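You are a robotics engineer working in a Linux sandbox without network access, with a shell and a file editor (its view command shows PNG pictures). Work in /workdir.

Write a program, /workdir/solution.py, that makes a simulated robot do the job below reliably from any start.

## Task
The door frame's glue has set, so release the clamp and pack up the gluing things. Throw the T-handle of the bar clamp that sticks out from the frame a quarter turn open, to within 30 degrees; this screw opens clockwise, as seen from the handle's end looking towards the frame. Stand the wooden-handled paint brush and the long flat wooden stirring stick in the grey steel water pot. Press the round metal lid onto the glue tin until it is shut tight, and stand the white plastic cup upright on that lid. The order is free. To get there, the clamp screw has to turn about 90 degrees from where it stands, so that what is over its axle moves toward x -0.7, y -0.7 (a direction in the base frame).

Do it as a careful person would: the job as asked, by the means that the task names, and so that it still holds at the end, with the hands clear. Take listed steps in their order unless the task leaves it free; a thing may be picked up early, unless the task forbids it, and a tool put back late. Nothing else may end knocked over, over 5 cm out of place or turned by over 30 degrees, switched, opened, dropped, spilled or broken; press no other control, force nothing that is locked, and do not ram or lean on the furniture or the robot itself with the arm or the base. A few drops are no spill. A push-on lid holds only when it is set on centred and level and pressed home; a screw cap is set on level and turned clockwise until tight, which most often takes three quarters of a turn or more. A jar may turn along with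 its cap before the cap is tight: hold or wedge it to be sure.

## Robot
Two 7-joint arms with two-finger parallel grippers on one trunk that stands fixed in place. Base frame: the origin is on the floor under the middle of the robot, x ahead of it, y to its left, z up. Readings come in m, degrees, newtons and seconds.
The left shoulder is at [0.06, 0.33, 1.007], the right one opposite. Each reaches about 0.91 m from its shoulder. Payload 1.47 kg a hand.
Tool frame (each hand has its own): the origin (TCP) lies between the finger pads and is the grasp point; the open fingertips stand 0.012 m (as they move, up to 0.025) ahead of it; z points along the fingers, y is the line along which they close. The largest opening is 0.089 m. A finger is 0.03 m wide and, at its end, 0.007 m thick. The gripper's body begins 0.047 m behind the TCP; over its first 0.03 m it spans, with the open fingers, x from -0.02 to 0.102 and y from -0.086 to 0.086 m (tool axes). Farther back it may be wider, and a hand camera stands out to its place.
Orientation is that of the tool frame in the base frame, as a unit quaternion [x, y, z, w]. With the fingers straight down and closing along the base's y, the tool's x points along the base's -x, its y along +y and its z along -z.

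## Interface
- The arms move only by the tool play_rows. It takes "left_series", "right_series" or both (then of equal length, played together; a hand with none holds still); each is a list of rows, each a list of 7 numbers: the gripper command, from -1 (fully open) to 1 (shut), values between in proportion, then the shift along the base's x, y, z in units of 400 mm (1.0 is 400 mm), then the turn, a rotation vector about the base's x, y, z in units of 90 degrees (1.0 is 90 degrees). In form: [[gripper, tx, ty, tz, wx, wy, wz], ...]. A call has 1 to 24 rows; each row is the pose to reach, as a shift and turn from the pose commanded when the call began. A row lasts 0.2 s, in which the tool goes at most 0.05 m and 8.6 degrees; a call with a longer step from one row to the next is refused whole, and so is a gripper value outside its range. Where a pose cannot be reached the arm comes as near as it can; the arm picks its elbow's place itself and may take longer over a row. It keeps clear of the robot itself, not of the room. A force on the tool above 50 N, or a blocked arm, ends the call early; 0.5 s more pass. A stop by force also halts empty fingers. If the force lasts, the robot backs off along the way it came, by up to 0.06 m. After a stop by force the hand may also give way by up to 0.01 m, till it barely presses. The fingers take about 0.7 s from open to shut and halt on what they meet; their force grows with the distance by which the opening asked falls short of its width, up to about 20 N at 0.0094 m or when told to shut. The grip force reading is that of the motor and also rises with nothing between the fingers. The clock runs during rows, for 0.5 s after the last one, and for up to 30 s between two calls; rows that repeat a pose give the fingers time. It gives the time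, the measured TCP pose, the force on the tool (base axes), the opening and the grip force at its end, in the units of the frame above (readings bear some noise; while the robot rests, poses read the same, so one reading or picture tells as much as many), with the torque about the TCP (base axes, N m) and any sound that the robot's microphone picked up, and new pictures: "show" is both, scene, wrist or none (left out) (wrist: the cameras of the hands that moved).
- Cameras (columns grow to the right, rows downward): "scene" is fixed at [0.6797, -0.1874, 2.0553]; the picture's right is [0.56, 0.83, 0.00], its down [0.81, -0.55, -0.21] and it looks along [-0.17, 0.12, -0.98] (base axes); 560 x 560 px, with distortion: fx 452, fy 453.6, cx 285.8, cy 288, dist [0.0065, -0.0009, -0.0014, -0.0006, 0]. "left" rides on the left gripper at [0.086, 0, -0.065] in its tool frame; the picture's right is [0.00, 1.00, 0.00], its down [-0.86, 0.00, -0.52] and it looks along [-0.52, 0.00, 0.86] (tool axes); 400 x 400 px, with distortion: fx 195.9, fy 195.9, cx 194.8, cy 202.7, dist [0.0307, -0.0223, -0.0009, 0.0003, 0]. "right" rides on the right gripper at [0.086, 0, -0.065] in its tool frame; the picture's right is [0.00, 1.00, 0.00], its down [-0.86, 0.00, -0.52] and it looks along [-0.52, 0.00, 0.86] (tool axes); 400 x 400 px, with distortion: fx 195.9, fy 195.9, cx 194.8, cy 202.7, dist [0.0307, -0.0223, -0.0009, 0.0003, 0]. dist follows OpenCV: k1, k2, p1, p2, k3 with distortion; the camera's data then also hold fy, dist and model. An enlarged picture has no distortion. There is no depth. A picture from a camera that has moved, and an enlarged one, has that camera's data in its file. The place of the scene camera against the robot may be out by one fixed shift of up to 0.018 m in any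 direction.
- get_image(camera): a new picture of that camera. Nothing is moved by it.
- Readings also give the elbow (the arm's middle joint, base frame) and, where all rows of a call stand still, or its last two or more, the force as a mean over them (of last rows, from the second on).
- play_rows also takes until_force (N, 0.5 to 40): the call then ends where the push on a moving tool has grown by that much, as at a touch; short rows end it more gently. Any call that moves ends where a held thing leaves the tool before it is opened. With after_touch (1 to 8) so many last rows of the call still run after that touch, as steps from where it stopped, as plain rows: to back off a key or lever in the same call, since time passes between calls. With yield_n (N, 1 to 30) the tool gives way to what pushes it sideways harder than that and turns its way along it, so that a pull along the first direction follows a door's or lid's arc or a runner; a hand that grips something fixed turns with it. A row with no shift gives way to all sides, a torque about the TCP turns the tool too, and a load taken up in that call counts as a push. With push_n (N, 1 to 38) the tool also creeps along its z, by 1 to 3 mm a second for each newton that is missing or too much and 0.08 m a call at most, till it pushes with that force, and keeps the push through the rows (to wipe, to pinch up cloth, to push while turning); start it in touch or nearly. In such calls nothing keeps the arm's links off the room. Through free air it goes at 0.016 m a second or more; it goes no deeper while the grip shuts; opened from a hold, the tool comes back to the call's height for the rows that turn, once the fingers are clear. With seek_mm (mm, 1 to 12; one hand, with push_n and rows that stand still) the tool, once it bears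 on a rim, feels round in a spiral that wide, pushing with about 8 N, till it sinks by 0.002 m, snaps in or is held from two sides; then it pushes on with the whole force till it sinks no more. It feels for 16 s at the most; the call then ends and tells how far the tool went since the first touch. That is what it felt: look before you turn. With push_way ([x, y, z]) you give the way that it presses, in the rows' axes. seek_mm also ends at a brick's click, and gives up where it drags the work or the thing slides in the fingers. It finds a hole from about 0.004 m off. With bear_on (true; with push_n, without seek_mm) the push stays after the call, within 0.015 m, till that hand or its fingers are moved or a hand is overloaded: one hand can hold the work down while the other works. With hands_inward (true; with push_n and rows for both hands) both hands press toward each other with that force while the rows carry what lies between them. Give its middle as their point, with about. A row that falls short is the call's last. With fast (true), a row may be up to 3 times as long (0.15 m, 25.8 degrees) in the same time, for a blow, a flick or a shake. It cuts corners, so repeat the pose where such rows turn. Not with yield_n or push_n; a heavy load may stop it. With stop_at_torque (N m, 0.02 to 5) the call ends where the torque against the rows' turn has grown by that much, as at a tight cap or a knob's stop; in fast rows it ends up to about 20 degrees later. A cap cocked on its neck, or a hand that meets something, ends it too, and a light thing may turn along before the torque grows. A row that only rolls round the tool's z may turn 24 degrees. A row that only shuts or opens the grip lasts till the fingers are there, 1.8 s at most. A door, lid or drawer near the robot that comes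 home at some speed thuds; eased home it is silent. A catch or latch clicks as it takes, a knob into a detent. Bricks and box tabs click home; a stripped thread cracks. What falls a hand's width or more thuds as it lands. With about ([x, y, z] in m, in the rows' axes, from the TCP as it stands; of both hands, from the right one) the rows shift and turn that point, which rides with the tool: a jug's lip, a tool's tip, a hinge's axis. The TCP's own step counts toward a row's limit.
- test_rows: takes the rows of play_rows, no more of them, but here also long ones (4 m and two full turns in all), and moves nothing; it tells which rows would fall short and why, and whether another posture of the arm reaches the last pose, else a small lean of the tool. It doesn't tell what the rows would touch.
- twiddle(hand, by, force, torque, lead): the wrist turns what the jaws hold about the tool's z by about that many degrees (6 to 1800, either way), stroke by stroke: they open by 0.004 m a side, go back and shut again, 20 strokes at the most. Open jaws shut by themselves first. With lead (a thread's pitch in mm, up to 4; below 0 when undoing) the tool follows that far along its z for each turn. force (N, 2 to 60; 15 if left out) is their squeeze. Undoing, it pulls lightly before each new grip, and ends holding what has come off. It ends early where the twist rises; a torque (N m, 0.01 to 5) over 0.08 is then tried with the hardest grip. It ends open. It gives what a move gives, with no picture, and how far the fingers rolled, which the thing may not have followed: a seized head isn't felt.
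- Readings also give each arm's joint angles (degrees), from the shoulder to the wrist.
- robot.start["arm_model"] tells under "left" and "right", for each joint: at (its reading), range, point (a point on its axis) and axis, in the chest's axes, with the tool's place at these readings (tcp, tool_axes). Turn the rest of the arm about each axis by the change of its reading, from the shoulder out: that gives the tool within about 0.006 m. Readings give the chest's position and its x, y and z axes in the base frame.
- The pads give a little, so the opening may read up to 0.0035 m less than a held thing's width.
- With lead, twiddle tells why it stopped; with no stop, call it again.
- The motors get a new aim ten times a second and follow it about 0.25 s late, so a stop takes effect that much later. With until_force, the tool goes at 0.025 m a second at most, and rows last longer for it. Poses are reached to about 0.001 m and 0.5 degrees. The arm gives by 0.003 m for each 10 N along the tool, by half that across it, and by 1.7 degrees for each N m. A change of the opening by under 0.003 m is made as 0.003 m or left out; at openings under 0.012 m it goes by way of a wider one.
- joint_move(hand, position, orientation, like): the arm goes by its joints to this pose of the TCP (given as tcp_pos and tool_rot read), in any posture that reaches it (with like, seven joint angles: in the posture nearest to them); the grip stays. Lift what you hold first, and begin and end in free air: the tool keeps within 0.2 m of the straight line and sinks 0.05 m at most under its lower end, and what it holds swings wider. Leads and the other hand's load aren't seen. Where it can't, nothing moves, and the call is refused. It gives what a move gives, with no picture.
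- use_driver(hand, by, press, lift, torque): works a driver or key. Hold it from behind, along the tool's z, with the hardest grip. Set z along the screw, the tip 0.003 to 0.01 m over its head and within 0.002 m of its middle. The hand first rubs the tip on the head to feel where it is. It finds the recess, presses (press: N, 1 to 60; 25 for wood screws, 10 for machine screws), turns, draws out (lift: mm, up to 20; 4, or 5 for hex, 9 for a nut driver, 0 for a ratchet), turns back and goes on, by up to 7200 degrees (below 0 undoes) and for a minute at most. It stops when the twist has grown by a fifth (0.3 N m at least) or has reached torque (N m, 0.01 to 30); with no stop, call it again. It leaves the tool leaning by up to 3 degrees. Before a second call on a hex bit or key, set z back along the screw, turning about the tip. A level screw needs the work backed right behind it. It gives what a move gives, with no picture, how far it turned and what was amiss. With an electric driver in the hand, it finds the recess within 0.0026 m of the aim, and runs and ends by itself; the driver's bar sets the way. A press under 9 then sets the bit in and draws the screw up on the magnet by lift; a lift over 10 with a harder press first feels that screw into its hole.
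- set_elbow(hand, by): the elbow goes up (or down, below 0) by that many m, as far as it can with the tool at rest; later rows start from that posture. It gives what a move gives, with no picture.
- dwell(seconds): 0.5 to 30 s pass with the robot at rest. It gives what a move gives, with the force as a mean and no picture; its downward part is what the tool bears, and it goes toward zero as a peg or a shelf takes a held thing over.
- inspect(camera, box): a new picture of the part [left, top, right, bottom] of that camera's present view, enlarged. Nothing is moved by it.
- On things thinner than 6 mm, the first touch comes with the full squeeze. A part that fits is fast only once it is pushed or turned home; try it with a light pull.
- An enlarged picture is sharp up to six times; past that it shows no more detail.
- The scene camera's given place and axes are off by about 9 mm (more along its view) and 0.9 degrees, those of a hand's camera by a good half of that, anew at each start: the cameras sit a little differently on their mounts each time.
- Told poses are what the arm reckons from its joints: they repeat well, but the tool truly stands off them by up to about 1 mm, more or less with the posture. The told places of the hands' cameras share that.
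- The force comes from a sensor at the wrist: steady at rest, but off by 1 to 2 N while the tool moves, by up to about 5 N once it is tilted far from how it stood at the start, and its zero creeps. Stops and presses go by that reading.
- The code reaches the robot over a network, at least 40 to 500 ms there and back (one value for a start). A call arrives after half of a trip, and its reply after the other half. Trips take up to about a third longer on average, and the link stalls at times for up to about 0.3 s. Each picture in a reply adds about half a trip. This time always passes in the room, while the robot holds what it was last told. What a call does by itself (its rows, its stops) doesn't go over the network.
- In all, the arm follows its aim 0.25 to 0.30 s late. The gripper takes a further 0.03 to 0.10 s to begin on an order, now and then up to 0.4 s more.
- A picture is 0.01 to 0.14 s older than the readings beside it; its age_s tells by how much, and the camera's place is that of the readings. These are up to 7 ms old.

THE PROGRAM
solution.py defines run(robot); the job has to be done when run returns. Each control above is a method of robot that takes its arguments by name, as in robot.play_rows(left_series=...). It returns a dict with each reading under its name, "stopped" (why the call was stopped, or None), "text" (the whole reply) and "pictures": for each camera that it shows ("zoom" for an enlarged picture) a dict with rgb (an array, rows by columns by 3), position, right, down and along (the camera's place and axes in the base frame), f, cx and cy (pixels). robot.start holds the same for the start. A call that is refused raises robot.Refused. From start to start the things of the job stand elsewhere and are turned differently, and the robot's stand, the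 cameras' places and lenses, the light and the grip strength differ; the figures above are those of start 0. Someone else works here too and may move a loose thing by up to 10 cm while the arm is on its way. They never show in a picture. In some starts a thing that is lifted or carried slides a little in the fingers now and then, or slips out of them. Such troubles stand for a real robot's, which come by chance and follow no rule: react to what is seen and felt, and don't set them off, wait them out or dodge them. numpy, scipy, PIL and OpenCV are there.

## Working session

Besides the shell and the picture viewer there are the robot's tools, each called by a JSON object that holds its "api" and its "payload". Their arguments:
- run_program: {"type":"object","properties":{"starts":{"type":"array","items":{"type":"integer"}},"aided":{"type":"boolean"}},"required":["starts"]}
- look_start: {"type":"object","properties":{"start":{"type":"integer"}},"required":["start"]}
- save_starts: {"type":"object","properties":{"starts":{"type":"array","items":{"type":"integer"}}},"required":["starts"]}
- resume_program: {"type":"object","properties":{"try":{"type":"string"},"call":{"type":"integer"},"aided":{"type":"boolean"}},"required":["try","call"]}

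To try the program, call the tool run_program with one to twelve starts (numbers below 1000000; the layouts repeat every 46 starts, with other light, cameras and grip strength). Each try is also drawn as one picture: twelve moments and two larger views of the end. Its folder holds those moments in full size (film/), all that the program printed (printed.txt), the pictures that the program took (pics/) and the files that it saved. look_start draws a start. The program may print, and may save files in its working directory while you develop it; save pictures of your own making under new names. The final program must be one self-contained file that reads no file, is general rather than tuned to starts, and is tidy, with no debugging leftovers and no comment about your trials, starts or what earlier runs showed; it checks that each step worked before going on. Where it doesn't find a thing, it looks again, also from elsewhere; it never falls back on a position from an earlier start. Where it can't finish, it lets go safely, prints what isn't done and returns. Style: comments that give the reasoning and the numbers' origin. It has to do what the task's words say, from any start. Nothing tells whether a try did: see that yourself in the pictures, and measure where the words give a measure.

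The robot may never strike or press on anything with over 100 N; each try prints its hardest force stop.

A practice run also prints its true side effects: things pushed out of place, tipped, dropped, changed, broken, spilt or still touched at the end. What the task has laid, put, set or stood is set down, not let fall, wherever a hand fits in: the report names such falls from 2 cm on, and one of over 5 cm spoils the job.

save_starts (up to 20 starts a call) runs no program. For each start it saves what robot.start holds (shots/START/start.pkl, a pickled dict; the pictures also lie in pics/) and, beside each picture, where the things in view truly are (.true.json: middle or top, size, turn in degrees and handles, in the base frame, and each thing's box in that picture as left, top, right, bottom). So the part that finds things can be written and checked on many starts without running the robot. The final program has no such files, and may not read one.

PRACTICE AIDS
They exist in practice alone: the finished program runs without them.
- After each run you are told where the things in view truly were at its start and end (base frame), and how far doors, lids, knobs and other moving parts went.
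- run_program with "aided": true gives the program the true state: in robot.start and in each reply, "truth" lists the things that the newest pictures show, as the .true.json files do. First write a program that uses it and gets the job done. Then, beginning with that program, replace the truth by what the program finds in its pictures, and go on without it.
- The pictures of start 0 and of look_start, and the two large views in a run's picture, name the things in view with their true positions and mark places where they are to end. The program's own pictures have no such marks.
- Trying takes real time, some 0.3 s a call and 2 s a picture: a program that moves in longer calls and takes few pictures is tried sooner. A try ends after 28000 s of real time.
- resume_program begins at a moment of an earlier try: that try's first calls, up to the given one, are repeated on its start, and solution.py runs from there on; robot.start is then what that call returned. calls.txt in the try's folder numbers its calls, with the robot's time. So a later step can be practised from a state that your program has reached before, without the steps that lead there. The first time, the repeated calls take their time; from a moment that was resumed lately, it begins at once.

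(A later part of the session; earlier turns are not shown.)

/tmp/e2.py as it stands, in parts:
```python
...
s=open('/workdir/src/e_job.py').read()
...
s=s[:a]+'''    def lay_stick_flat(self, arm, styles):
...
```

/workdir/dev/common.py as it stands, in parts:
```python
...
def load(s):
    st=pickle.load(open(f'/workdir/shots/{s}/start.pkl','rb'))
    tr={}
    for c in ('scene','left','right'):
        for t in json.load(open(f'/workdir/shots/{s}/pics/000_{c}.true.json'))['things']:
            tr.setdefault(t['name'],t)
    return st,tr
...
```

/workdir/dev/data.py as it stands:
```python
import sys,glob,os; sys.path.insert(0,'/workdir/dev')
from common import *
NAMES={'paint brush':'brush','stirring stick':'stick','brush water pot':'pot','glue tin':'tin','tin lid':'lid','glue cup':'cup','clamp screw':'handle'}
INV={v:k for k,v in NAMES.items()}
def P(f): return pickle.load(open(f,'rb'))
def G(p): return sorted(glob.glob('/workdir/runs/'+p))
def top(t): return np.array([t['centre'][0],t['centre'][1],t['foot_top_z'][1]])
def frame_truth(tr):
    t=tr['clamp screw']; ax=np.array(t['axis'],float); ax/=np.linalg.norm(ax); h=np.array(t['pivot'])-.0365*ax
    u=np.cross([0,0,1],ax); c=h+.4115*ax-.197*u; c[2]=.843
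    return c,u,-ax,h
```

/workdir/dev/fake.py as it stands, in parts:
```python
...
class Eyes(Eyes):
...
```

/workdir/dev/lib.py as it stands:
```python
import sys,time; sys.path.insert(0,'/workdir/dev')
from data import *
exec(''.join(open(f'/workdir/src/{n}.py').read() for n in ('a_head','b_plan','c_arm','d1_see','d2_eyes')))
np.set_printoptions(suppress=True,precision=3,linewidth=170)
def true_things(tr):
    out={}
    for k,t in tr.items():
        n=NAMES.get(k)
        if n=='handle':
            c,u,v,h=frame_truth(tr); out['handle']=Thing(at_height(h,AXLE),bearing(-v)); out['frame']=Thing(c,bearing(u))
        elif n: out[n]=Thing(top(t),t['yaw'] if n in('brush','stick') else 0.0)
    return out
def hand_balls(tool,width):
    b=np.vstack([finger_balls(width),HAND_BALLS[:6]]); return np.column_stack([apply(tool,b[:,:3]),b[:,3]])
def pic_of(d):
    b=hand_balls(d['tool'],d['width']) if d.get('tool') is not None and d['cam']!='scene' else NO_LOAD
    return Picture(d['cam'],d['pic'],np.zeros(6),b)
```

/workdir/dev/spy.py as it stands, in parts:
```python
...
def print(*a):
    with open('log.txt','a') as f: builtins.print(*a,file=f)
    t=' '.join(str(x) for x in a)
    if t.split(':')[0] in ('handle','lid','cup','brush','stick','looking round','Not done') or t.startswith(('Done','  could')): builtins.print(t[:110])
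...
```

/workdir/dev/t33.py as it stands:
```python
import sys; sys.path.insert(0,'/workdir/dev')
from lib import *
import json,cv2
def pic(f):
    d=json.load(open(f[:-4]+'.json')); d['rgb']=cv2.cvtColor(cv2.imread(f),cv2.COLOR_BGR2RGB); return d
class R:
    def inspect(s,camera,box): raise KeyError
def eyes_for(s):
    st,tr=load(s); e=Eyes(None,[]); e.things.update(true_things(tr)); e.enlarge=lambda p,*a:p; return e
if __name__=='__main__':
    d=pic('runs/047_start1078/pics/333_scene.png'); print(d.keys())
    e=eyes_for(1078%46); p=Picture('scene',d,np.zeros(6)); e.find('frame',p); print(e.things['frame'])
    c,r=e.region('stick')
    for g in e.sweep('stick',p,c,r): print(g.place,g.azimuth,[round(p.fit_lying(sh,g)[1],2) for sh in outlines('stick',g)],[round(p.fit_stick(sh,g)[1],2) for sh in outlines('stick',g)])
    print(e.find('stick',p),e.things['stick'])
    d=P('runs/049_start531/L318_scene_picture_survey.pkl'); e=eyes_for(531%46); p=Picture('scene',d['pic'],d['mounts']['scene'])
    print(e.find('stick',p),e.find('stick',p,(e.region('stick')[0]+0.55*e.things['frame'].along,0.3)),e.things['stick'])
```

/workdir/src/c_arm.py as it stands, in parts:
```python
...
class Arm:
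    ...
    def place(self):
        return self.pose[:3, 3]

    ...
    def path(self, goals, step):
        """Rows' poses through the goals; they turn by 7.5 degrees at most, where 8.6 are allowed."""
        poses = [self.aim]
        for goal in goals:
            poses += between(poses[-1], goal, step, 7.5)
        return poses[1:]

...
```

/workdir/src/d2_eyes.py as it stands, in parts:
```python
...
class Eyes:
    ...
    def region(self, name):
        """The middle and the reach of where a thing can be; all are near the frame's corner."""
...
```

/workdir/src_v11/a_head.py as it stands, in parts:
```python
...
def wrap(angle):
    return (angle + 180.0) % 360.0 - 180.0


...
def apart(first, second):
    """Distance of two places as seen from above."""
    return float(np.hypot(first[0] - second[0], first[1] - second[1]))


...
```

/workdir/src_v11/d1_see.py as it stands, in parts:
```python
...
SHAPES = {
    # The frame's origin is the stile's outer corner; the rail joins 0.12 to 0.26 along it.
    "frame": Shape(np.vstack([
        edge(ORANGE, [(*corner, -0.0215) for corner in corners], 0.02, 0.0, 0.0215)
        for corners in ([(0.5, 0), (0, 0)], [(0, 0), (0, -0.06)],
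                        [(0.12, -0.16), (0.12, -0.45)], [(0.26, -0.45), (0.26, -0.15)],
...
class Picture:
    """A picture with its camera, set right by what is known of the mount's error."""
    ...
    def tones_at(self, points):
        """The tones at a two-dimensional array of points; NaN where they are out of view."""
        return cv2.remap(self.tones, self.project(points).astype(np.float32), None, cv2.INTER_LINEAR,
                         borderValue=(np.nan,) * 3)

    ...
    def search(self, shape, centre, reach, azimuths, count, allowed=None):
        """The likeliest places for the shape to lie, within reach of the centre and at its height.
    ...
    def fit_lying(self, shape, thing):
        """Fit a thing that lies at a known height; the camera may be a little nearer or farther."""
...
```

{"api": "run_program", "payload": {"starts": [552,556,560,564,568,572,576,580,584,588,592,596], "aided": true}}

```text
start 552: the program ran to its end; ended at 698 s after 550 calls; force stops 0; side effects: none; picture: runs/063_start552/film.png
truly, at the start (base frame, m): clamp screw middle [0.495, 0.322, 0.824], turned to -0.0 degrees (shut -5400.0, open 1980.0); paint brush middle [0.546, -0.461, 0.808], turned -53.0 degrees; brush water pot middle [0.38, -0.27, 0.847], turned -37.0 degrees; glue tin middle [0.551, -0.158, 0.869], turned 52.0 degrees; stirring stick middle [0.785, -0.437, 0.804], turned 176.0 degrees; glue cup middle [0.773, -0.154, 0.838], turned 52.0 degrees; tin lid middle [0.665, -0.085, 0.847], turned 45.0 degrees; tape measure middle [0.354, -0.396, 0.833], turned 85.0 degrees
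truly, at the end (base frame, m): clamp screw middle [0.496, 0.321, 0.824], turned to 87.5 degrees (shut -5400.0, open 1980.0); paint brush middle [0.383, -0.29, 0.908], turned 97.0 degrees; brush water pot middle [0.38, -0.27, 0.847], turned -37.0 degrees; glue tin middle [0.551, -0.158, 0.869], turned 52.0 degrees; stirring stick middle [0.372, -0.29, 0.948], turned -95.0 degrees; glue cup middle [0.55, -0.159, 0.98], turned 48.0 degrees; tin lid middle [0.551, -0.158, 0.938], turned 49.0 degrees
truly, parts that move: clamp screw turns from -5400 (shut) to 1980 (open) degrees: -0 at the start, -0 to 87.5 on the way, 87.5 at the end; clamp jaw slides from -60 (shut) to 22 (open) mm: -0 at the start, -0 to 1 on the way, 1 at the end
brush: test drop
brush: test drop
brush: test drop
brush: test drop
stick: test drop
stick: right arm: stopped in row 6 (right hand): the held thing left the tool; the commanded pose is now the m
stick: test drop
stick: test drop

start 556: the program ran to its end; ended at 1652 s after 1316 calls; force stops 0; side effects: none; picture: runs/063_start556/film.png
truly, at the start (base frame, m): clamp screw middle [0.495, 0.322, 0.824], turned to -0.0 degrees (shut -5400.0, open 1980.0); paint brush middle [0.6, -0.434, 0.808], turned 151.0 degrees; brush water pot middle [0.395, -0.264, 0.847], turned -46.0 degrees; glue tin middle [0.597, -0.221, 0.869], turned 58.0 degrees; stirring stick middle [0.849, -0.404, 0.804], turned 96.0 degrees; glue cup middle [0.802, -0.193, 0.838], turned 131.0 degrees; tin lid middle [0.665, -0.085, 0.847], turned 45.0 degrees; tape measure middle [0.354, -0.396, 0.833], turned 85.0 degrees
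truly, at the end (base frame, m): clamp screw middle [0.496, 0.321, 0.824], turned to 69.4 degrees (shut -5400.0, open 1980.0); paint brush middle [0.602, -0.433, 0.809], turned 154.0 degrees; brush water pot middle [0.395, -0.264, 0.847], turned -46.0 degrees; glue tin middle [0.598, -0.221, 0.869], turned 58.0 degrees; stirring stick middle [0.849, -0.404, 0.804], turned 96.0 degrees; glue cup middle [0.802, -0.193, 0.838], turned 131.0 degrees; tin lid middle [0.51, -0.32, 0.81], turned -121.0 degrees
truly, parts that move: clamp screw turns from -5400 (shut) to 1980 (open) degrees: -0 at the start, -0 to 69.4 on the way, 69.4 at the end; clamp jaw slides from -60 (shut) to 22 (open) mm: -0 at the start, -0 to 0.8 on the way, 0.8 at the end
handle: the clamp's handle stands at 68 degrees
handle: the clamp's handle stands at 62 degrees
handle: the clamp's handle stands at 68 degrees
handle: the clamp's handle stands at 62 degrees
handle: the clamp's handle stands at 68 degrees
handle: the clamp's handle stands at 62 degrees
handle: the clamp's handle stands at 68 degrees
handle: the clamp's handle stands at 68 degrees
handle: the clamp's handle stands at 68 degrees
handle: the clamp's handle stands at 62 degrees
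handle: the clamp's handle stands at 68 degrees
handle: the clamp's handle stands at 62 degrees
lid: the lid or the tin has been moved
lid: the lid did not snap home
lid: the lid did not snap home
lid: the lid is not where it was
lid: the lid is not where it was
lid: the lid is not where it was
lid: the lid is not where it was
lid: the lid is not where it was
lid: the lid is not where it was
lid: the lid is not where it was
lid: the lid is not where it was
lid: the lid is not where it was
brush: the stick has been moved
brush: the stick has been moved
brush: the stick has been moved
brush: the stick has been moved
brush: the stick has been moved
brush: the stick has been moved
brush: the stick has been moved
brush: the stick has been moved
brush: the stick has been moved
brush: the stick has been moved
brush: the stick has been moved
brush: the stick has been moved
stick: the stick has been moved
stick: the stick has been moved
stick: the stick has been moved
stick: the stick has been moved
stick: the stick has been moved
stick: the stick has been moved
stick: the stick has been moved
stick: the stick has been moved
stick: the stick has been moved
stick: the stick has been moved
stick: the stick has been moved
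stick: the stick has been moved
Not done: open the clamp.
Not done: press the lid onto the tin.
Not done: stand the cup on the lid.
Not done: stand the brush in the pot.
Not done: stand the stick in the pot.

start 560: the program ran to its end; ended at 779 s after 557 calls; force stops 0; side effects: none; picture: runs/063_start560/film.png
truly, at the start (base frame, m): clamp screw middle [0.495, 0.322, 0.824], turned to -0.0 degrees (shut -5400.0, open 1980.0); paint brush middle [0.573, -0.334, 0.808], turned -137.0 degrees; brush water pot middle [0.413, -0.279, 0.847], turned 172.0 degrees; glue tin middle [0.537, -0.212, 0.869], turned 45.0 degrees; stirring stick middle [0.778, -0.437, 0.804], turned 157.0 degrees; glue cup middle [0.781, -0.263, 0.838], turned 53.0 degrees; tin lid middle [0.665, -0.085, 0.847], turned 45.0 degrees; tape measure middle [0.354, -0.396, 0.833], turned 85.0 degrees
truly, at the end (base frame, m): clamp screw middle [0.496, 0.321, 0.824], turned to 91.1 degrees (shut -5400.0, open 1980.0); paint brush middle [0.401, -0.259, 0.908], turned -60.0 degrees; brush water pot middle [0.412, -0.278, 0.847], turned 172.0 degrees; glue tin middle [0.537, -0.212, 0.869], turned 45.0 degrees; stirring stick middle [0.372, -0.283, 0.943], turned 168.0 degrees; glue cup middle [0.538, -0.211, 0.98], turned 55.0 degrees; tin lid middle [0.537, -0.212, 0.938], turned 44.0 degrees
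truly, parts that move: clamp screw turns from -5400 (shut) to 1980 (open) degrees: -0 at the start, -0 to 91.1 on the way, 91.1 at the end; clamp jaw slides from -60 (shut) to 22 (open) mm: -0 at the start, -0 to 1 on the way, 1 at the end
brush: test drop
brush: test drop
brush: test drop
brush: right arm: stopped in row 6 (right hand): the held thing left the tool; the commanded pose is now the m
brush: test drop
stick: test drop
stick: test drop
stick: test drop

start 564: the program ran to its end; ended at 844 s after 652 calls; force stops 0; side effects: none; picture: runs/063_start564/film.png
truly, at the start (base frame, m): clamp screw middle [0.495, 0.322, 0.824], turned to -0.0 degrees (shut -5400.0, open 1980.0); paint brush middle [0.716, -0.381, 0.808], turned 149.0 degrees; brush water pot middle [0.55, -0.468, 0.847], turned 120.0 degrees; glue tin middle [0.467, -0.236, 0.869], turned -138.0 degrees; stirring stick middle [0.757, -0.304, 0.804], turned 135.0 degrees; glue cup middle [0.79, -0.173, 0.838], turned -39.0 degrees; tin lid middle [0.665, -0.085, 0.847], turned 45.0 degrees; tape measure middle [0.354, -0.396, 0.833], turned 85.0 degrees
truly, at the end (base frame, m): clamp screw middle [0.496, 0.321, 0.824], turned to 88.8 degrees (shut -5400.0, open 1980.0); paint brush middle [0.555, -0.45, 0.909], turned -104.0 degrees; brush water pot middle [0.55, -0.469, 0.847], turned 120.0 degrees; glue tin middle [0.467, -0.236, 0.869], turned -138.0 degrees; stirring stick middle [0.592, -0.467, 0.941], turned -160.0 degrees; glue cup middle [0.467, -0.235, 0.98], turned -38.0 degrees; tin lid middle [0.467, -0.236, 0.938], turned 44.0 degrees
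truly, parts that move: clamp screw turns from -5400 (shut) to 1980 (open) degrees: -0 at the start, -0 to 88.8 on the way, 88.8 at the end; clamp jaw slides from -60 (shut) to 22 (open) mm: -0 at the start, -0 to 1 on the way, 1 at the end
brush: test drop
brush: test drop
brush: test drop
brush: test drop
stick: the fingers missed the stick
stick: test drop
stick: the stick stood on its edge and had to be turned over
stick: the stick stood on its edge and had to be turned over
stick: the stick stood on its edge and had to be turned over
stick: test drop
stick: test drop

start 568: the program ran to its end; ended at 753 s after 606 calls; force stops 0; side effects: none; picture: runs/063_start568/film.png
truly, at the start (base frame, m): clamp screw middle [0.53, 0.286, 0.824], turned to -0.0 degrees (shut -5400.0, open 1980.0); paint brush middle [0.676, -0.581, 0.808], turned -88.0 degrees; brush water pot middle [0.463, -0.484, 0.847], turned 126.0 degrees; glue tin middle [0.631, -0.326, 0.869], turned -108.0 degrees; stirring stick middle [0.792, -0.34, 0.804], turned 135.0 degrees; glue cup middle [0.887, -0.339, 0.838], turned 126.0 degrees; tin lid middle [0.7, -0.12, 0.847], turned 45.0 degrees; tape measure middle [0.389, -0.431, 0.833], turned 85.0 degrees
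truly, at the end (base frame, m): clamp screw middle [0.531, 0.286, 0.824], turned to 92.4 degrees (shut -5400.0, open 1980.0); paint brush middle [0.456, -0.504, 0.908], turned 75.0 degrees; brush water pot middle [0.462, -0.484, 0.847], turned 127.0 degrees; glue tin middle [0.632, -0.326, 0.869], turned -108.0 degrees; stirring stick middle [0.422, -0.49, 0.943], turned -151.0 degrees; glue cup middle [0.63, -0.324, 0.98], turned 128.0 degrees; tin lid middle [0.632, -0.326, 0.938], turned 45.0 degrees
truly, parts that move: clamp screw turns from -5400 (shut) to 1980 (open) degrees: -0 at the start, -0 to 92.4 on the way, 92.4 at the end; clamp jaw slides from -60 (shut) to 22 (open) mm: -0 at the start, -0 to 1 on the way, 1 at the end
brush: test drop
brush: right arm: stopped in row 5 (right hand): the held thing left the tool; the commanded pose is now the m
brush: test drop
brush: test drop
brush: test drop
stick: test drop
stick: test drop
stick: test drop

start 572: the program ran to its end; ended at 605 s after 497 calls; force stops 0; side effects: none; picture: runs/063_start572/film.png
truly, at the start (base frame, m): clamp screw middle [0.495, 0.322, 0.824], turned to -0.0 degrees (shut -5400.0, open 1980.0); paint brush middle [0.625, -0.414, 0.808], turned 172.0 degrees; brush water pot middle [0.407, -0.303, 0.847], turned -6.0 degrees; glue tin middle [0.544, -0.189, 0.869], turned -137.0 degrees; stirring stick middle [0.757, -0.304, 0.804], turned 135.0 degrees; glue cup middle [0.848, -0.28, 0.838], turned -2.0 degrees; tin lid middle [0.665, -0.085, 0.847], turned 45.0 degrees; tape measure middle [0.354, -0.396, 0.833], turned 85.0 degrees
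truly, at the end (base frame, m): clamp screw middle [0.496, 0.321, 0.824], turned to 88.2 degrees (shut -5400.0, open 1980.0); paint brush middle [0.409, -0.325, 0.908], turned 97.0 degrees; brush water pot middle [0.407, -0.304, 0.847], turned -6.0 degrees; glue tin middle [0.544, -0.189, 0.869], turned -136.0 degrees; stirring stick middle [0.412, -0.324, 0.948], turned 100.0 degrees; glue cup middle [0.545, -0.189, 0.98], turned -2.0 degrees; tin lid middle [0.544, -0.189, 0.938], turned 37.0 degrees
truly, parts that move: clamp screw turns from -5400 (shut) to 1980 (open) degrees: -0 at the start, -0 to 88.2 on the way, 88.2 at the end; clamp jaw slides from -60 (shut) to 22 (open) mm: -0 at the start, -0 to 1 on the way, 1 at the end
brush: test drop
brush: test drop
brush: test drop
brush: test drop
stick: test drop
stick: test drop
stick: test drop

start 576: the program ran to its end; ended at 599 s after 537 calls; force stops 0; side effects: rag was pushed out of place; picture: runs/063_start576/film.png
truly, at the start (base frame, m): clamp screw middle [0.46, 0.286, 0.824], turned to -0.0 degrees (shut -5400.0, open 1980.0); paint brush middle [0.537, -0.396, 0.808], turned 135.0 degrees; brush water pot middle [0.472, -0.504, 0.847], turned 173.0 degrees; glue tin middle [0.502, -0.248, 0.869], turned 45.0 degrees; stirring stick middle [0.733, -0.343, 0.804], turned 152.0 degrees; glue cup middle [0.843, -0.293, 0.838], turned -135.0 degrees; tin lid middle [0.629, -0.12, 0.847], turned 45.0 degrees; tape measure middle [0.318, -0.431, 0.833], turned 85.0 degrees
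truly, at the end (base frame, m): clamp screw middle [0.46, 0.286, 0.824], turned to 88.4 degrees (shut -5400.0, open 1980.0); paint brush middle [0.484, -0.525, 0.908], turned 123.0 degrees; brush water pot middle [0.472, -0.507, 0.847], turned 175.0 degrees; glue tin middle [0.502, -0.248, 0.869], turned 45.0 degrees; stirring stick middle [0.491, -0.517, 0.948], turned -45.0 degrees; glue cup middle [0.502, -0.248, 0.98], turned -135.0 degrees; tin lid middle [0.502, -0.248, 0.938], turned 45.0 degrees; cotton rag middle [0.152, -0.613, 0.801], its own corners [[0.236, -0.757, 0.801], [0.289, -0.528, 0.801], [0.082, -0.477, 0.789], [0.02, -0.705, 0.801]], 100% lying open
truly, parts that move: clamp screw turns from -5400 (shut) to 1980 (open) degrees: -0 at the start, -0 to 88.4 on the way, 88.4 at the end; clamp jaw slides from -60 (shut) to 22 (open) mm: -0 at the start, -0 to 1 on the way, 1 at the end
brush: test drop
brush: test drop
brush: test drop
brush: test drop
stick: test drop
stick: test drop
stick: test drop

start 580: the program ran to its end; ended at 671 s after 560 calls; force stops 0; side effects: none; picture: runs/063_start580/film.png
truly, at the start (base frame, m): clamp screw middle [0.495, 0.322, 0.824], turned to -0.0 degrees (shut -5400.0, open 1980.0); paint brush middle [0.548, -0.421, 0.808], turned 63.0 degrees; brush water pot middle [0.46, -0.311, 0.847], turned -114.0 degrees; glue tin middle [0.575, -0.192, 0.869], turned -60.0 degrees; stirring stick middle [0.831, -0.483, 0.804], turned -99.0 degrees; glue cup middle [0.815, -0.19, 0.838], turned 65.0 degrees; tin lid middle [0.665, -0.085, 0.847], turned 45.0 degrees; tape measure middle [0.354, -0.396, 0.833], turned 85.0 degrees; clamp jaw middle [0.678, 0.137, 0.784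], slid to -0.0 (shut -0.06, open 0.022)
truly, at the end (base frame, m): clamp screw middle [0.496, 0.321, 0.824], turned to 91.4 degrees (shut -5400.0, open 1980.0); paint brush middle [0.464, -0.291, 0.909], turned -103.0 degrees; brush water pot middle [0.459, -0.31, 0.847], turned -113.0 degrees; glue tin middle [0.575, -0.192, 0.869], turned -60.0 degrees; stirring stick middle [0.428, -0.287, 0.944], turned 121.0 degrees; glue cup middle [0.575, -0.191, 0.98], turned 65.0 degrees; tin lid middle [0.575, -0.192, 0.938], turned 47.0 degrees
truly, parts that move: clamp screw turns from -5400 (shut) to 1980 (open) degrees: -0 at the start, -0 to 91.4 on the way, 91.4 at the end; clamp jaw slides from -60 (shut) to 22 (open) mm: -0 at the start, -0 to 1 on the way, 1 at the end
brush: the stick has been moved
brush: test drop
brush: test drop
brush: test drop
brush: test drop
stick: test drop
stick: test drop
stick: the stick stood on its edge and had to be turned over
stick: test drop

start 584: the program ran to its end; ended at 893 s after 640 calls; force stops 0; side effects: glue brush on the floor; picture: runs/063_start584/film.png
truly, at the start (base frame, m): clamp screw middle [0.495, 0.322, 0.824], turned to -0.0 degrees (shut -5400.0, open 1980.0); paint brush middle [0.503, -0.173, 0.808], turned -2.0 degrees; brush water pot middle [0.514, -0.418, 0.847], turned -96.0 degrees; glue tin middle [0.65, -0.284, 0.869], turned -121.0 degrees; stirring stick middle [0.813, -0.444, 0.804], turned -69.0 degrees; glue cup middle [0.812, -0.193, 0.838], turned 78.0 degrees; tin lid middle [0.665, -0.085, 0.847], turned 45.0 degrees; tape measure middle [0.354, -0.396, 0.833], turned 85.0 degrees
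truly, at the end (base frame, m): clamp screw middle [0.496, 0.321, 0.824], turned to 88.7 degrees (shut -5400.0, open 1980.0); paint brush middle [0.845, -0.333, 0.008], turned -86.0 degrees; brush water pot middle [0.514, -0.418, 0.847], turned -95.0 degrees; glue tin middle [0.65, -0.283, 0.869], turned -121.0 degrees; stirring stick middle [0.541, -0.461, 0.935], turned -58.0 degrees; glue cup middle [0.65, -0.283, 0.98], turned 77.0 degrees; tin lid middle [0.65, -0.283, 0.938], turned 46.0 degrees; wooden mallet middle [0.587, -0.799, 0.83], turned 120.0 degrees; red pencil middle [0.463, -0.58, 0.803], turned 115.0 degrees; tape measure middle [0.354, -0.396, 0.833], turned 85.0 degrees
truly, parts that move: clamp screw turns from -5400 (shut) to 1980 (open) degrees: -0 at the start, -0 to 88.7 on the way, 88.7 at the end; clamp jaw slides from -60 (shut) to 22 (open) mm: -0 at the start, -0 to 1 on the way, 1 at the end
brush: test drop
brush: test drop
stick: test drop
stick: the stick stood on its edge and had to be turned over
stick: test drop
stick: test drop
Not done: stand the brush in the pot.

start 588: the program ran to its end; ended at 753 s after 534 calls; force stops 0; side effects: none; picture: runs/063_start588/film.png
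truly, at the start (base frame, m): clamp screw middle [0.495, 0.322, 0.824], turned to -0.0 degrees (shut -5400.0, open 1980.0); paint brush middle [0.626, -0.296, 0.808], turned 25.0 degrees; brush water pot middle [0.513, -0.505, 0.847], turned -29.0 degrees; glue tin middle [0.486, -0.166, 0.869], turned -32.0 degrees; stirring stick middle [0.831, -0.366, 0.804], turned 92.0 degrees; glue cup middle [0.774, -0.154, 0.838], turned 63.0 degrees; tin lid middle [0.665, -0.085, 0.847], turned 45.0 degrees; tape measure middle [0.354, -0.396, 0.833], turned 85.0 degrees
truly, at the end (base frame, m): clamp screw middle [0.496, 0.321, 0.824], turned to 90.4 degrees (shut -5400.0, open 1980.0); paint brush middle [0.515, -0.387, 0.856], turned 92.0 degrees; brush water pot middle [0.514, -0.507, 0.847], turned -29.0 degrees; glue tin middle [0.486, -0.166, 0.869], turned -32.0 degrees; stirring stick middle [0.537, -0.552, 0.935], turned -63.0 degrees; glue cup middle [0.486, -0.165, 0.98], turned 64.0 degrees; tin lid middle [0.486, -0.166, 0.938], turned 44.0 degrees
truly, parts that move: clamp screw turns from -5400 (shut) to 1980 (open) degrees: -0 at the start, -0 to 90.4 on the way, 90.4 at the end; clamp jaw slides from -60 (shut) to 22 (open) mm: -0 at the start, -0 to 1 on the way, 1 at the end
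cup: right arm: stopped in row 5 (right hand): the held thing left the tool; the commanded pose is now the mea
brush: test drop
brush: test drop
brush: test drop
brush: test drop
stick: test drop
stick: test drop
stick: test drop

start 592: the program ran to its end; ended at 662 s after 531 calls; force stops 0; side effects: none; picture: runs/063_start592/film.png
truly, at the start (base frame, m): clamp screw middle [0.495, 0.322, 0.824], turned to -0.0 degrees (shut -5400.0, open 1980.0); paint brush middle [0.655, -0.456, 0.808], turned 169.0 degrees; brush water pot middle [0.411, -0.275, 0.847], turned -134.0 degrees; glue tin middle [0.523, -0.198, 0.869], turned 51.0 degrees; stirring stick middle [0.751, -0.321, 0.804], turned -47.0 degrees; glue cup middle [0.784, -0.183, 0.838], turned -24.0 degrees; tin lid middle [0.665, -0.085, 0.847], turned 45.0 degrees; tape measure middle [0.354, -0.396, 0.833], turned 85.0 degrees
truly, at the end (base frame, m): clamp screw middle [0.496, 0.321, 0.824], turned to 90.1 degrees (shut -5400.0, open 1980.0); paint brush middle [0.399, -0.257, 0.908], turned -57.0 degrees; brush water pot middle [0.411, -0.275, 0.847], turned -134.0 degrees; glue tin middle [0.523, -0.198, 0.869], turned 51.0 degrees; stirring stick middle [0.433, -0.242, 0.943], turned 76.0 degrees; glue cup middle [0.523, -0.197, 0.98], turned -24.0 degrees; tin lid middle [0.523, -0.198, 0.938], turned 47.0 degrees
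truly, parts that move: clamp screw turns from -5400 (shut) to 1980 (open) degrees: -0 at the start, -0 to 90.1 on the way, 90.1 at the end; clamp jaw slides from -60 (shut) to 22 (open) mm: -0 at the start, -0 to 1 on the way, 1 at the end
brush: test drop
brush: test drop
brush: test drop
brush: test drop
stick: test drop
stick: test drop
stick: test drop

start 596: the program ran to its end; ended at 610 s after 511 calls; force stops 0; side effects: none; picture: runs/063_start596/film.png
truly, at the start (base frame, m): clamp screw middle [0.495, 0.322, 0.824], turned to -0.0 degrees (shut -5400.0, open 1980.0); paint brush middle [0.614, -0.383, 0.808], turned -158.0 degrees; brush water pot middle [0.431, -0.318, 0.847], turned 45.0 degrees; glue tin middle [0.476, -0.204, 0.869], turned 132.0 degrees; stirring stick middle [0.789, -0.48, 0.804], turned 43.0 degrees; glue cup middle [0.798, -0.184, 0.838], turned 33.0 degrees; tin lid middle [0.665, -0.085, 0.847], turned 45.0 degrees; tape measure middle [0.354, -0.396, 0.833], turned 85.0 degrees
truly, at the end (base frame, m): clamp screw middle [0.496, 0.321, 0.824], turned to 88.3 degrees (shut -5400.0, open 1980.0); paint brush middle [0.42, -0.301, 0.908], turned -57.0 degrees; brush water pot middle [0.431, -0.318, 0.847], turned 45.0 degrees; glue tin middle [0.476, -0.204, 0.869], turned 132.0 degrees; stirring stick middle [0.428, -0.296, 0.947], turned -69.0 degrees; glue cup middle [0.476, -0.205, 0.98], turned 33.0 degrees; tin lid middle [0.476, -0.204, 0.938], turned 41.0 degrees
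truly, parts that move: clamp screw turns from -5400 (shut) to 1980 (open) degrees: -0 at the start, -0 to 88.3 on the way, 88.3 at the end; clamp jaw slides from -60 (shut) to 22 (open) mm: -0 at the start, -0 to 1 on the way, 1 at the end
brush: test drop
brush: right arm: a pose was out of reach
brush: test drop
brush: test drop
brush: test drop
stick: test drop
stick: test drop
stick: test drop
```

```bash
cd /workdir; cut -c1-170 runs/063_start556/log.txt | head -75; ls runs/063_start556/pics | grep png | head -50 | tr '\n' ' '
```

```text
    #7 scene frame err 90.2 -650.2 0.0 az 89.4 s 0.74 WRONG
    #10 scene handle not seen
    begin side  right None 0.33 off 7
    #16 right handle not seen
    begin side  right None 0.06 off 0
    #21 right handle not seen
    begin side  right None 0.06 off 1
    #26 right handle not seen
    begin side  right None 0.05 off 3
    #31 right handle not seen
    begin side  right None 0.07 off 5
    #34 right handle not seen
    #34 scene cup not seen
    #35 scene lid not seen
    #35 scene tin not seen
    #35 scene pot not seen
    #38 scene brush not seen
    #41 scene stick not seen
    #44 scene stick not seen
survey [] ['brush', 'cup', 'handle', 'lid', 'pot', 'stick', 'tin']
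    #45 right frame not seen
    #48 scene frame err -29.6 -4.5 0.0 az -0.5 s 0.73
    #50 scene handle err 10.3 -21.5 -0.0 az -1.0 s 0.85
    #52 scene cup err -14.2 -25.9 0.0 az 0.0 s 0.83
    #53 scene lid err -14.1 -24.5 0.0 az 0.0 s 0.90
    #54 scene tin err -15.9 -24.5 0.0 az 0.0 s 0.99
    #55 scene pot err -18.6 -23.2 0.0 az 0.0 s 1.00
    #56 scene brush err 1.9 34.0 0.0 az -0.8 s 0.85
    #57 scene stick err -29.4 18.5 0.0 az -0.8 s 0.98
survey [] []
survey hidden []
    begin side  right (30, -15, 90) 2.37 off 1
    bar 2.0 right true -0.0
    bar 62.0 right true 60.7
    bar 68.0 right true 67.2
    bar 68.0 right true 67.2
handle: the clamp's handle stands at 68 degrees
    #91 scene cup err -14.2 -25.9 0.0 az 0.0 s 0.82
    #92 scene lid err -14.1 -24.5 0.0 az 0.0 s 0.90
    #93 scene tin err -15.9 -24.4 0.0 az 0.0 s 0.99
    #94 scene pot err -18.6 -23.2 0.0 az 0.0 s 1.00
    #95 scene brush err 1.9 34.1 0.0 az -0.7 s 0.84
    #96 scene stick err -29.4 18.5 0.0 az -0.8 s 0.98
survey [] []
    begin side  right (30, 15, -90) 2.37 off 2
    bar 68.0 right true 67.2
    bar 68.0 right true 67.3
    bar 68.0 right true 67.3
    bar 62.0 right true 68.3
handle: the clamp's handle stands at 62 degrees
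    #128 scene cup err -14.2 -25.9 0.0 az 0.0 s 0.82
    #129 scene lid err -14.1 -24.5 0.0 az 0.0 s 0.90
    #130 scene tin err -15.9 -24.5 0.0 az 0.0 s 0.99
    #131 scene pot err -18.6 -23.2 0.0 az 0.0 s 1.00
    #132 scene brush err 1.9 34.0 0.0 az -0.8 s 0.85
    #133 scene stick err -29.4 18.5 0.0 az -0.8 s 0.98
survey [] []
    begin side  right (30, -15, 90) 2.49 off 1
    bar 62.0 right true 68.3
    bar 68.0 right true 68.8
    bar 68.0 right true 68.8
    bar 68.0 right true 68.8
handle: the clamp's handle stands at 68 degrees
    #165 scene cup err -14.2 -25.9 0.0 az 0.0 s 0.82
    #166 scene lid err -14.1 -24.5 0.0 az 0.0 s 0.90
    #167 scene tin err -15.9 -24.5 0.0 az 0.0 s 0.99
    #168 scene pot err -18.6 -23.2 0.0 az 0.0 s 1.00
    #169 scene brush err 1.9 34.0 0.0 az -0.8 s 0.85
    #170 scene stick err -29.4 18.5 0.0 az -0.8 s 0.98
survey [] []
    begin side  right (30, 15, -90) 2.4 off 2
    bar 62.0 right true 68.8
    bar 68.0 right true 68.8
    bar 68.0 right true 68.8
    bar 62.0 right true 68.8
000_left.png 000_right.png 000_scene.png 009_scene.png 010_zoom.png 011_zoom.png 012_zoom.png 015_right.png 016_zoom.png 017_zoom.png 018_zoom.png 021_right.png 022_zoom.png 023_zoom.png 024_zoom.png 026_right.png 027_zoom.png 028_zoom.png 029_zoom.png 031_right.png 032_zoom.png 033_zoom.png 034_zoom.png 037_right.png 038_zoom.png 039_zoom.png 040_zoom.png 041_zoom.png 042_zoom.png 043_zoom.png 045_zoom.png 046_zoom.png 047_zoom.png 048_zoom.png 049_zoom.png 050_right.png 054_scene.png 055_scene.png 056_zoom.png 057_scene.png 058_zoom.png 059_zoom.png 060_zoom.png 061_zoom.png 062_zoom.png 063_zoom.png 071_right.png 072_scene.png 073_zoom.png 079_right.png 
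```

```bash
cd /workdir; python3 - <<'EOF'
import cv2,numpy as np
a=[cv2.imread('runs/063_start556/pics/%s.png'%n) for n in('009_scene','054_scene')]
b=cv2.resize(cv2.imread('runs/063_start556/pics/010_zoom.png'),(560,560))
cv2.imwrite('viz/a.png',np.hstack(a+[b]))
EOF
cat > dev/t46.py <<'EOF'
import sys; sys.path.insert(0,'/workdir/dev')
from lib import *
import glob,pickle,re
d=pickle.load(open(glob.glob('runs/063_start556/L007_scene*')[0],'rb')); p=Picture('scene',d['pic'],np.zeros(6)); e=Eyes(None,[])
c,r=e.region('frame'); sh=SHAPES['frame']
for g in p.search(sh,c,r,np.arange(0,360,2),5): print(g,p.fit_lying(sh,g))
EOF
python3 dev/t46.py; grep -h "frame err" runs/*/log.txt | grep scene | awk '{print $NF=="WRONG"?$(NF-1):$NF, $(NF-2)}' | sort -n | awk '{a[NR]=$1} END{print NR,a[1],a[int(NR*.05)],a[int(NR*.25)],a[int(NR*.5)]}'; grep "frame err.*WRONG" runs/*/log.txt | awk '{if ($6>60||$6<-60||$7>60||$7<-60) print}' | head
```

```text
Thing(place=array([ 0.562, -0.04 ,  0.843]), azimuth=np.int64(44), state='') (Thing(place=array([ 0.553, -0.055,  0.843]), azimuth=np.float64(44.39188915261337), state=''), np.float64(0.7077579073340089))
Thing(place=array([ 1.082, -0.416,  0.843]), azimuth=np.int64(134), state='') (Thing(place=array([ 1.085, -0.419,  0.843]), azimuth=np.float64(134.36217095282697), state=''), np.float64(0.7232789571914254))
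Thing(place=array([0.682, 0.072, 0.843]), azimuth=np.int64(44), state='') (Thing(place=array([0.681, 0.066, 0.843]), azimuth=np.float64(44.399878908159735), state=''), np.float64(0.5046742375930626))
Thing(place=array([1.034, 0.576, 0.843]), azimuth=np.int64(314), state='') (Thing(place=array([1.032, 0.58 , 0.843]), azimuth=np.float64(314.4535841319988), state=''), np.float64(0.6245071549835246))
Thing(place=array([ 0.89 , -0.016,  0.843]), azimuth=np.int64(314), state='') (Thing(place=array([0.88 , 0.006, 0.843]), azimuth=np.float64(314.2402391551063), state=''), np.float64(0.5453052439824345))
157 -1.3 -0.1 0.80 0.87
runs/063_start556/log.txt:    #7 scene frame err 90.2 -650.2 0.0 az 89.4 s 0.74 WRONG
```

View /workdir/viz/a.png

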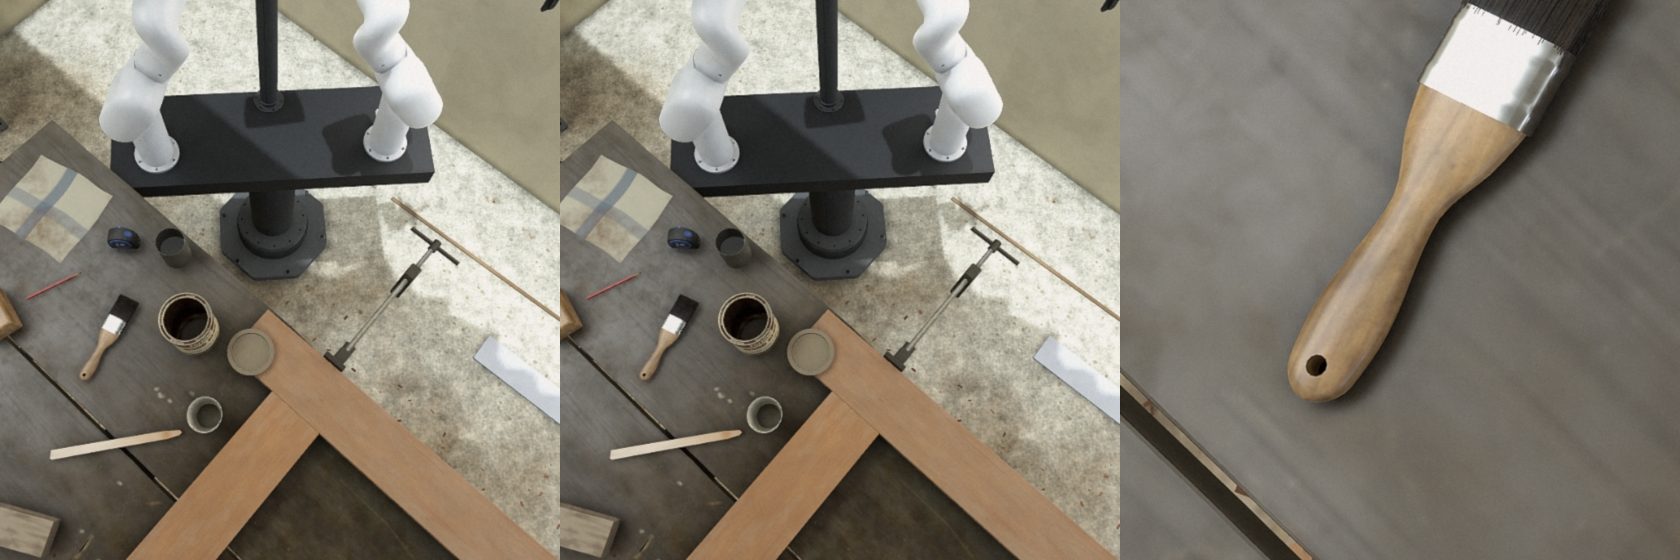

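```bash
cd /workdir; cat > dev/t47.py <<'EOF'
import sys; sys.path.insert(0,'/workdir/dev')
from t33 import *
import glob,re,pickle,os
from multiprocessing import Pool
def one(d):
    s=int(re.search(r'start(\d+)',d).group(1)); fs=sorted(glob.glob(d+'pics/*_scene.png'))
    if len(fs)<2 or not os.path.exists(d+'calls.txt') or int(os.path.basename(fs[1])[:3])>14: return None
    p=Picture('scene',pic(fs[1]),np.zeros(6)); e=eyes_for(s%46); T=e.things['frame']; c,r=e.region('frame'); sh=SHAPES['frame']; out=[]
    for g in p.search(sh,c,r,np.arange(0,360,2),5):
        th,sc=p.fit_lying(sh,g); e.things['frame']=th; hc,hr=e.region('handle')
        hs=max([p.fit_lying(SHAPES['handle'],h)[1] for h in p.search(SHAPES['handle'],hc,hr,th.azimuth-90+np.array([-2,0,2]),3)] or [0])
        out.append((bool(apart(th.place,T.place)<0.07 and abs(wrap(th.azimuth-T.azimuth))<5),round(float(sc),2),round(float(hs),2),bool(np.isfinite(p.tones_at(th.place[None,None])).all()),th.place[:2].round(2).tolist(),round(float(th.azimuth))))
    return d,out
if __name__=='__main__':
    D=[d for d in sorted(glob.glob('runs/*/')) if int(d[5:8])>=19]
    with Pool(2) as p: R=[r for r in p.map(one,D) if r]
    pickle.dump(R,open('/tmp/fr.pkl','wb')); print(len(R))
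EOF
export OMP_NUM_THREADS=1; time timeout 575 python3 dev/t47.py
```

```text
281
real	1m3.552s
user	1m58.916s
sys	0m3.094s
```

```bash
cd /workdir; python3 - <<'EOF'
import pickle,numpy as np
R=pickle.load(open('/tmp/fr.pkl','rb'))
def margin(f,ok=lambda x:True):
    m=[]
    for d,o in R:
        t=[f(x) for x in o if x[0] and ok(x)]; w=[f(x) for x in o if not x[0] and ok(x)]
        m.append((round(max(t or [0])-max(w or [0]),2),d))
    return sorted(m)
print('frame',margin(lambda x:x[1])[:8])
print('in view',margin(lambda x:x[1],lambda x:x[3])[:8])
print('sum',margin(lambda x:x[1]+x[2])[:8])
print('true rank',np.bincount([next((i for i,x in enumerate(o) if x[0]),5) for d,o in R]))
print('true frame',np.percentile([x[1] for d,o in R for x in o if x[0]],[0,1,5,50]),'handle',np.percentile([x[2] for d,o in R for x in o if x[0]],[0,1,5,50]), all(x[3] for d,o in R for x in o if x[0]))
print('wrong frame',np.percentile([x[1] for d,o in R for x in o if not x[0]],[50,95,99,100]),'handle',np.percentile([x[2] for d,o in R for x in o if not x[0]],[50,95,99,100]))
for m,d in margin(lambda x:x[1],lambda x:x[3])[:3]: print(dict(R)[d])
EOF
```

```text
frame [(-0.02, 'runs/026_start312/'), (-0.02, 'runs/052_start1093/'), (-0.01, 'runs/044_start1047/'), (-0.01, 'runs/053_start1097/'), (-0.01, 'runs/063_start556/'), (0.0, 'runs/039_start448/'), (0.01, 'runs/019_start82/'), (0.02, 'runs/023_start176/')]
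in view [(-0.02, 'runs/026_start312/'), (-0.02, 'runs/052_start1093/'), (-0.01, 'runs/044_start1047/'), (0.0, 'runs/039_start448/'), (0.04, 'runs/039_start426/'), (0.05, 'runs/037_start1030/'), (0.05, 'runs/063_start572/'), (0.06, 'runs/022_start162/')]
sum [(0.3, 'runs/048_start478/'), (0.32, 'runs/039_start448/'), (0.34, 'runs/020_start110/'), (0.35, 'runs/063_start572/'), (0.36, 'runs/020_start102/'), (0.36, 'runs/048_start462/'), (0.37, 'runs/023_start171/'), (0.37, 'runs/049_start542/')]
true rank [281]
true frame [0.7   0.718 0.74  0.88 ] handle [0.82 0.87 0.9  0.95] True
wrong frame [0.58   0.73   0.7877 0.89  ] handle [0.39 0.68 0.75 0.84]
[(True, 0.79, 0.97, True, [0.55, -0.03], 44), (False, 0.64, 0.0, True, [0.87, 0.03], 314), (False, 0.81, 0.4, True, [1.09, -0.41], 134), (False, 0.69, 0.64, True, [0.66, 0.08], 44), (False, 0.65, 0.0, True, [1.0, 0.56], 314)]
[(True, 0.81, 0.97, True, [0.53, -0.06], 45), (False, 0.83, 0.52, True, [1.08, -0.43], 135), (False, 0.64, 0.0, True, [0.85, 0.0], 315), (False, 0.44, 0.39, True, [0.63, 0.22], 315), (False, 0.63, 0.0, True, [0.96, 0.54], 315)]
[(True, 0.88, 0.96, True, [0.53, -0.06], 44), (False, 0.66, 0.0, True, [0.85, 0.01], 314), (False, 0.89, 0.31, True, [1.13, -0.5], 134), (False, 0.36, 0.28, True, [0.65, 0.23], 312), (False, 0.63, 0.0, True, [0.95, 0.53], 314)]
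```

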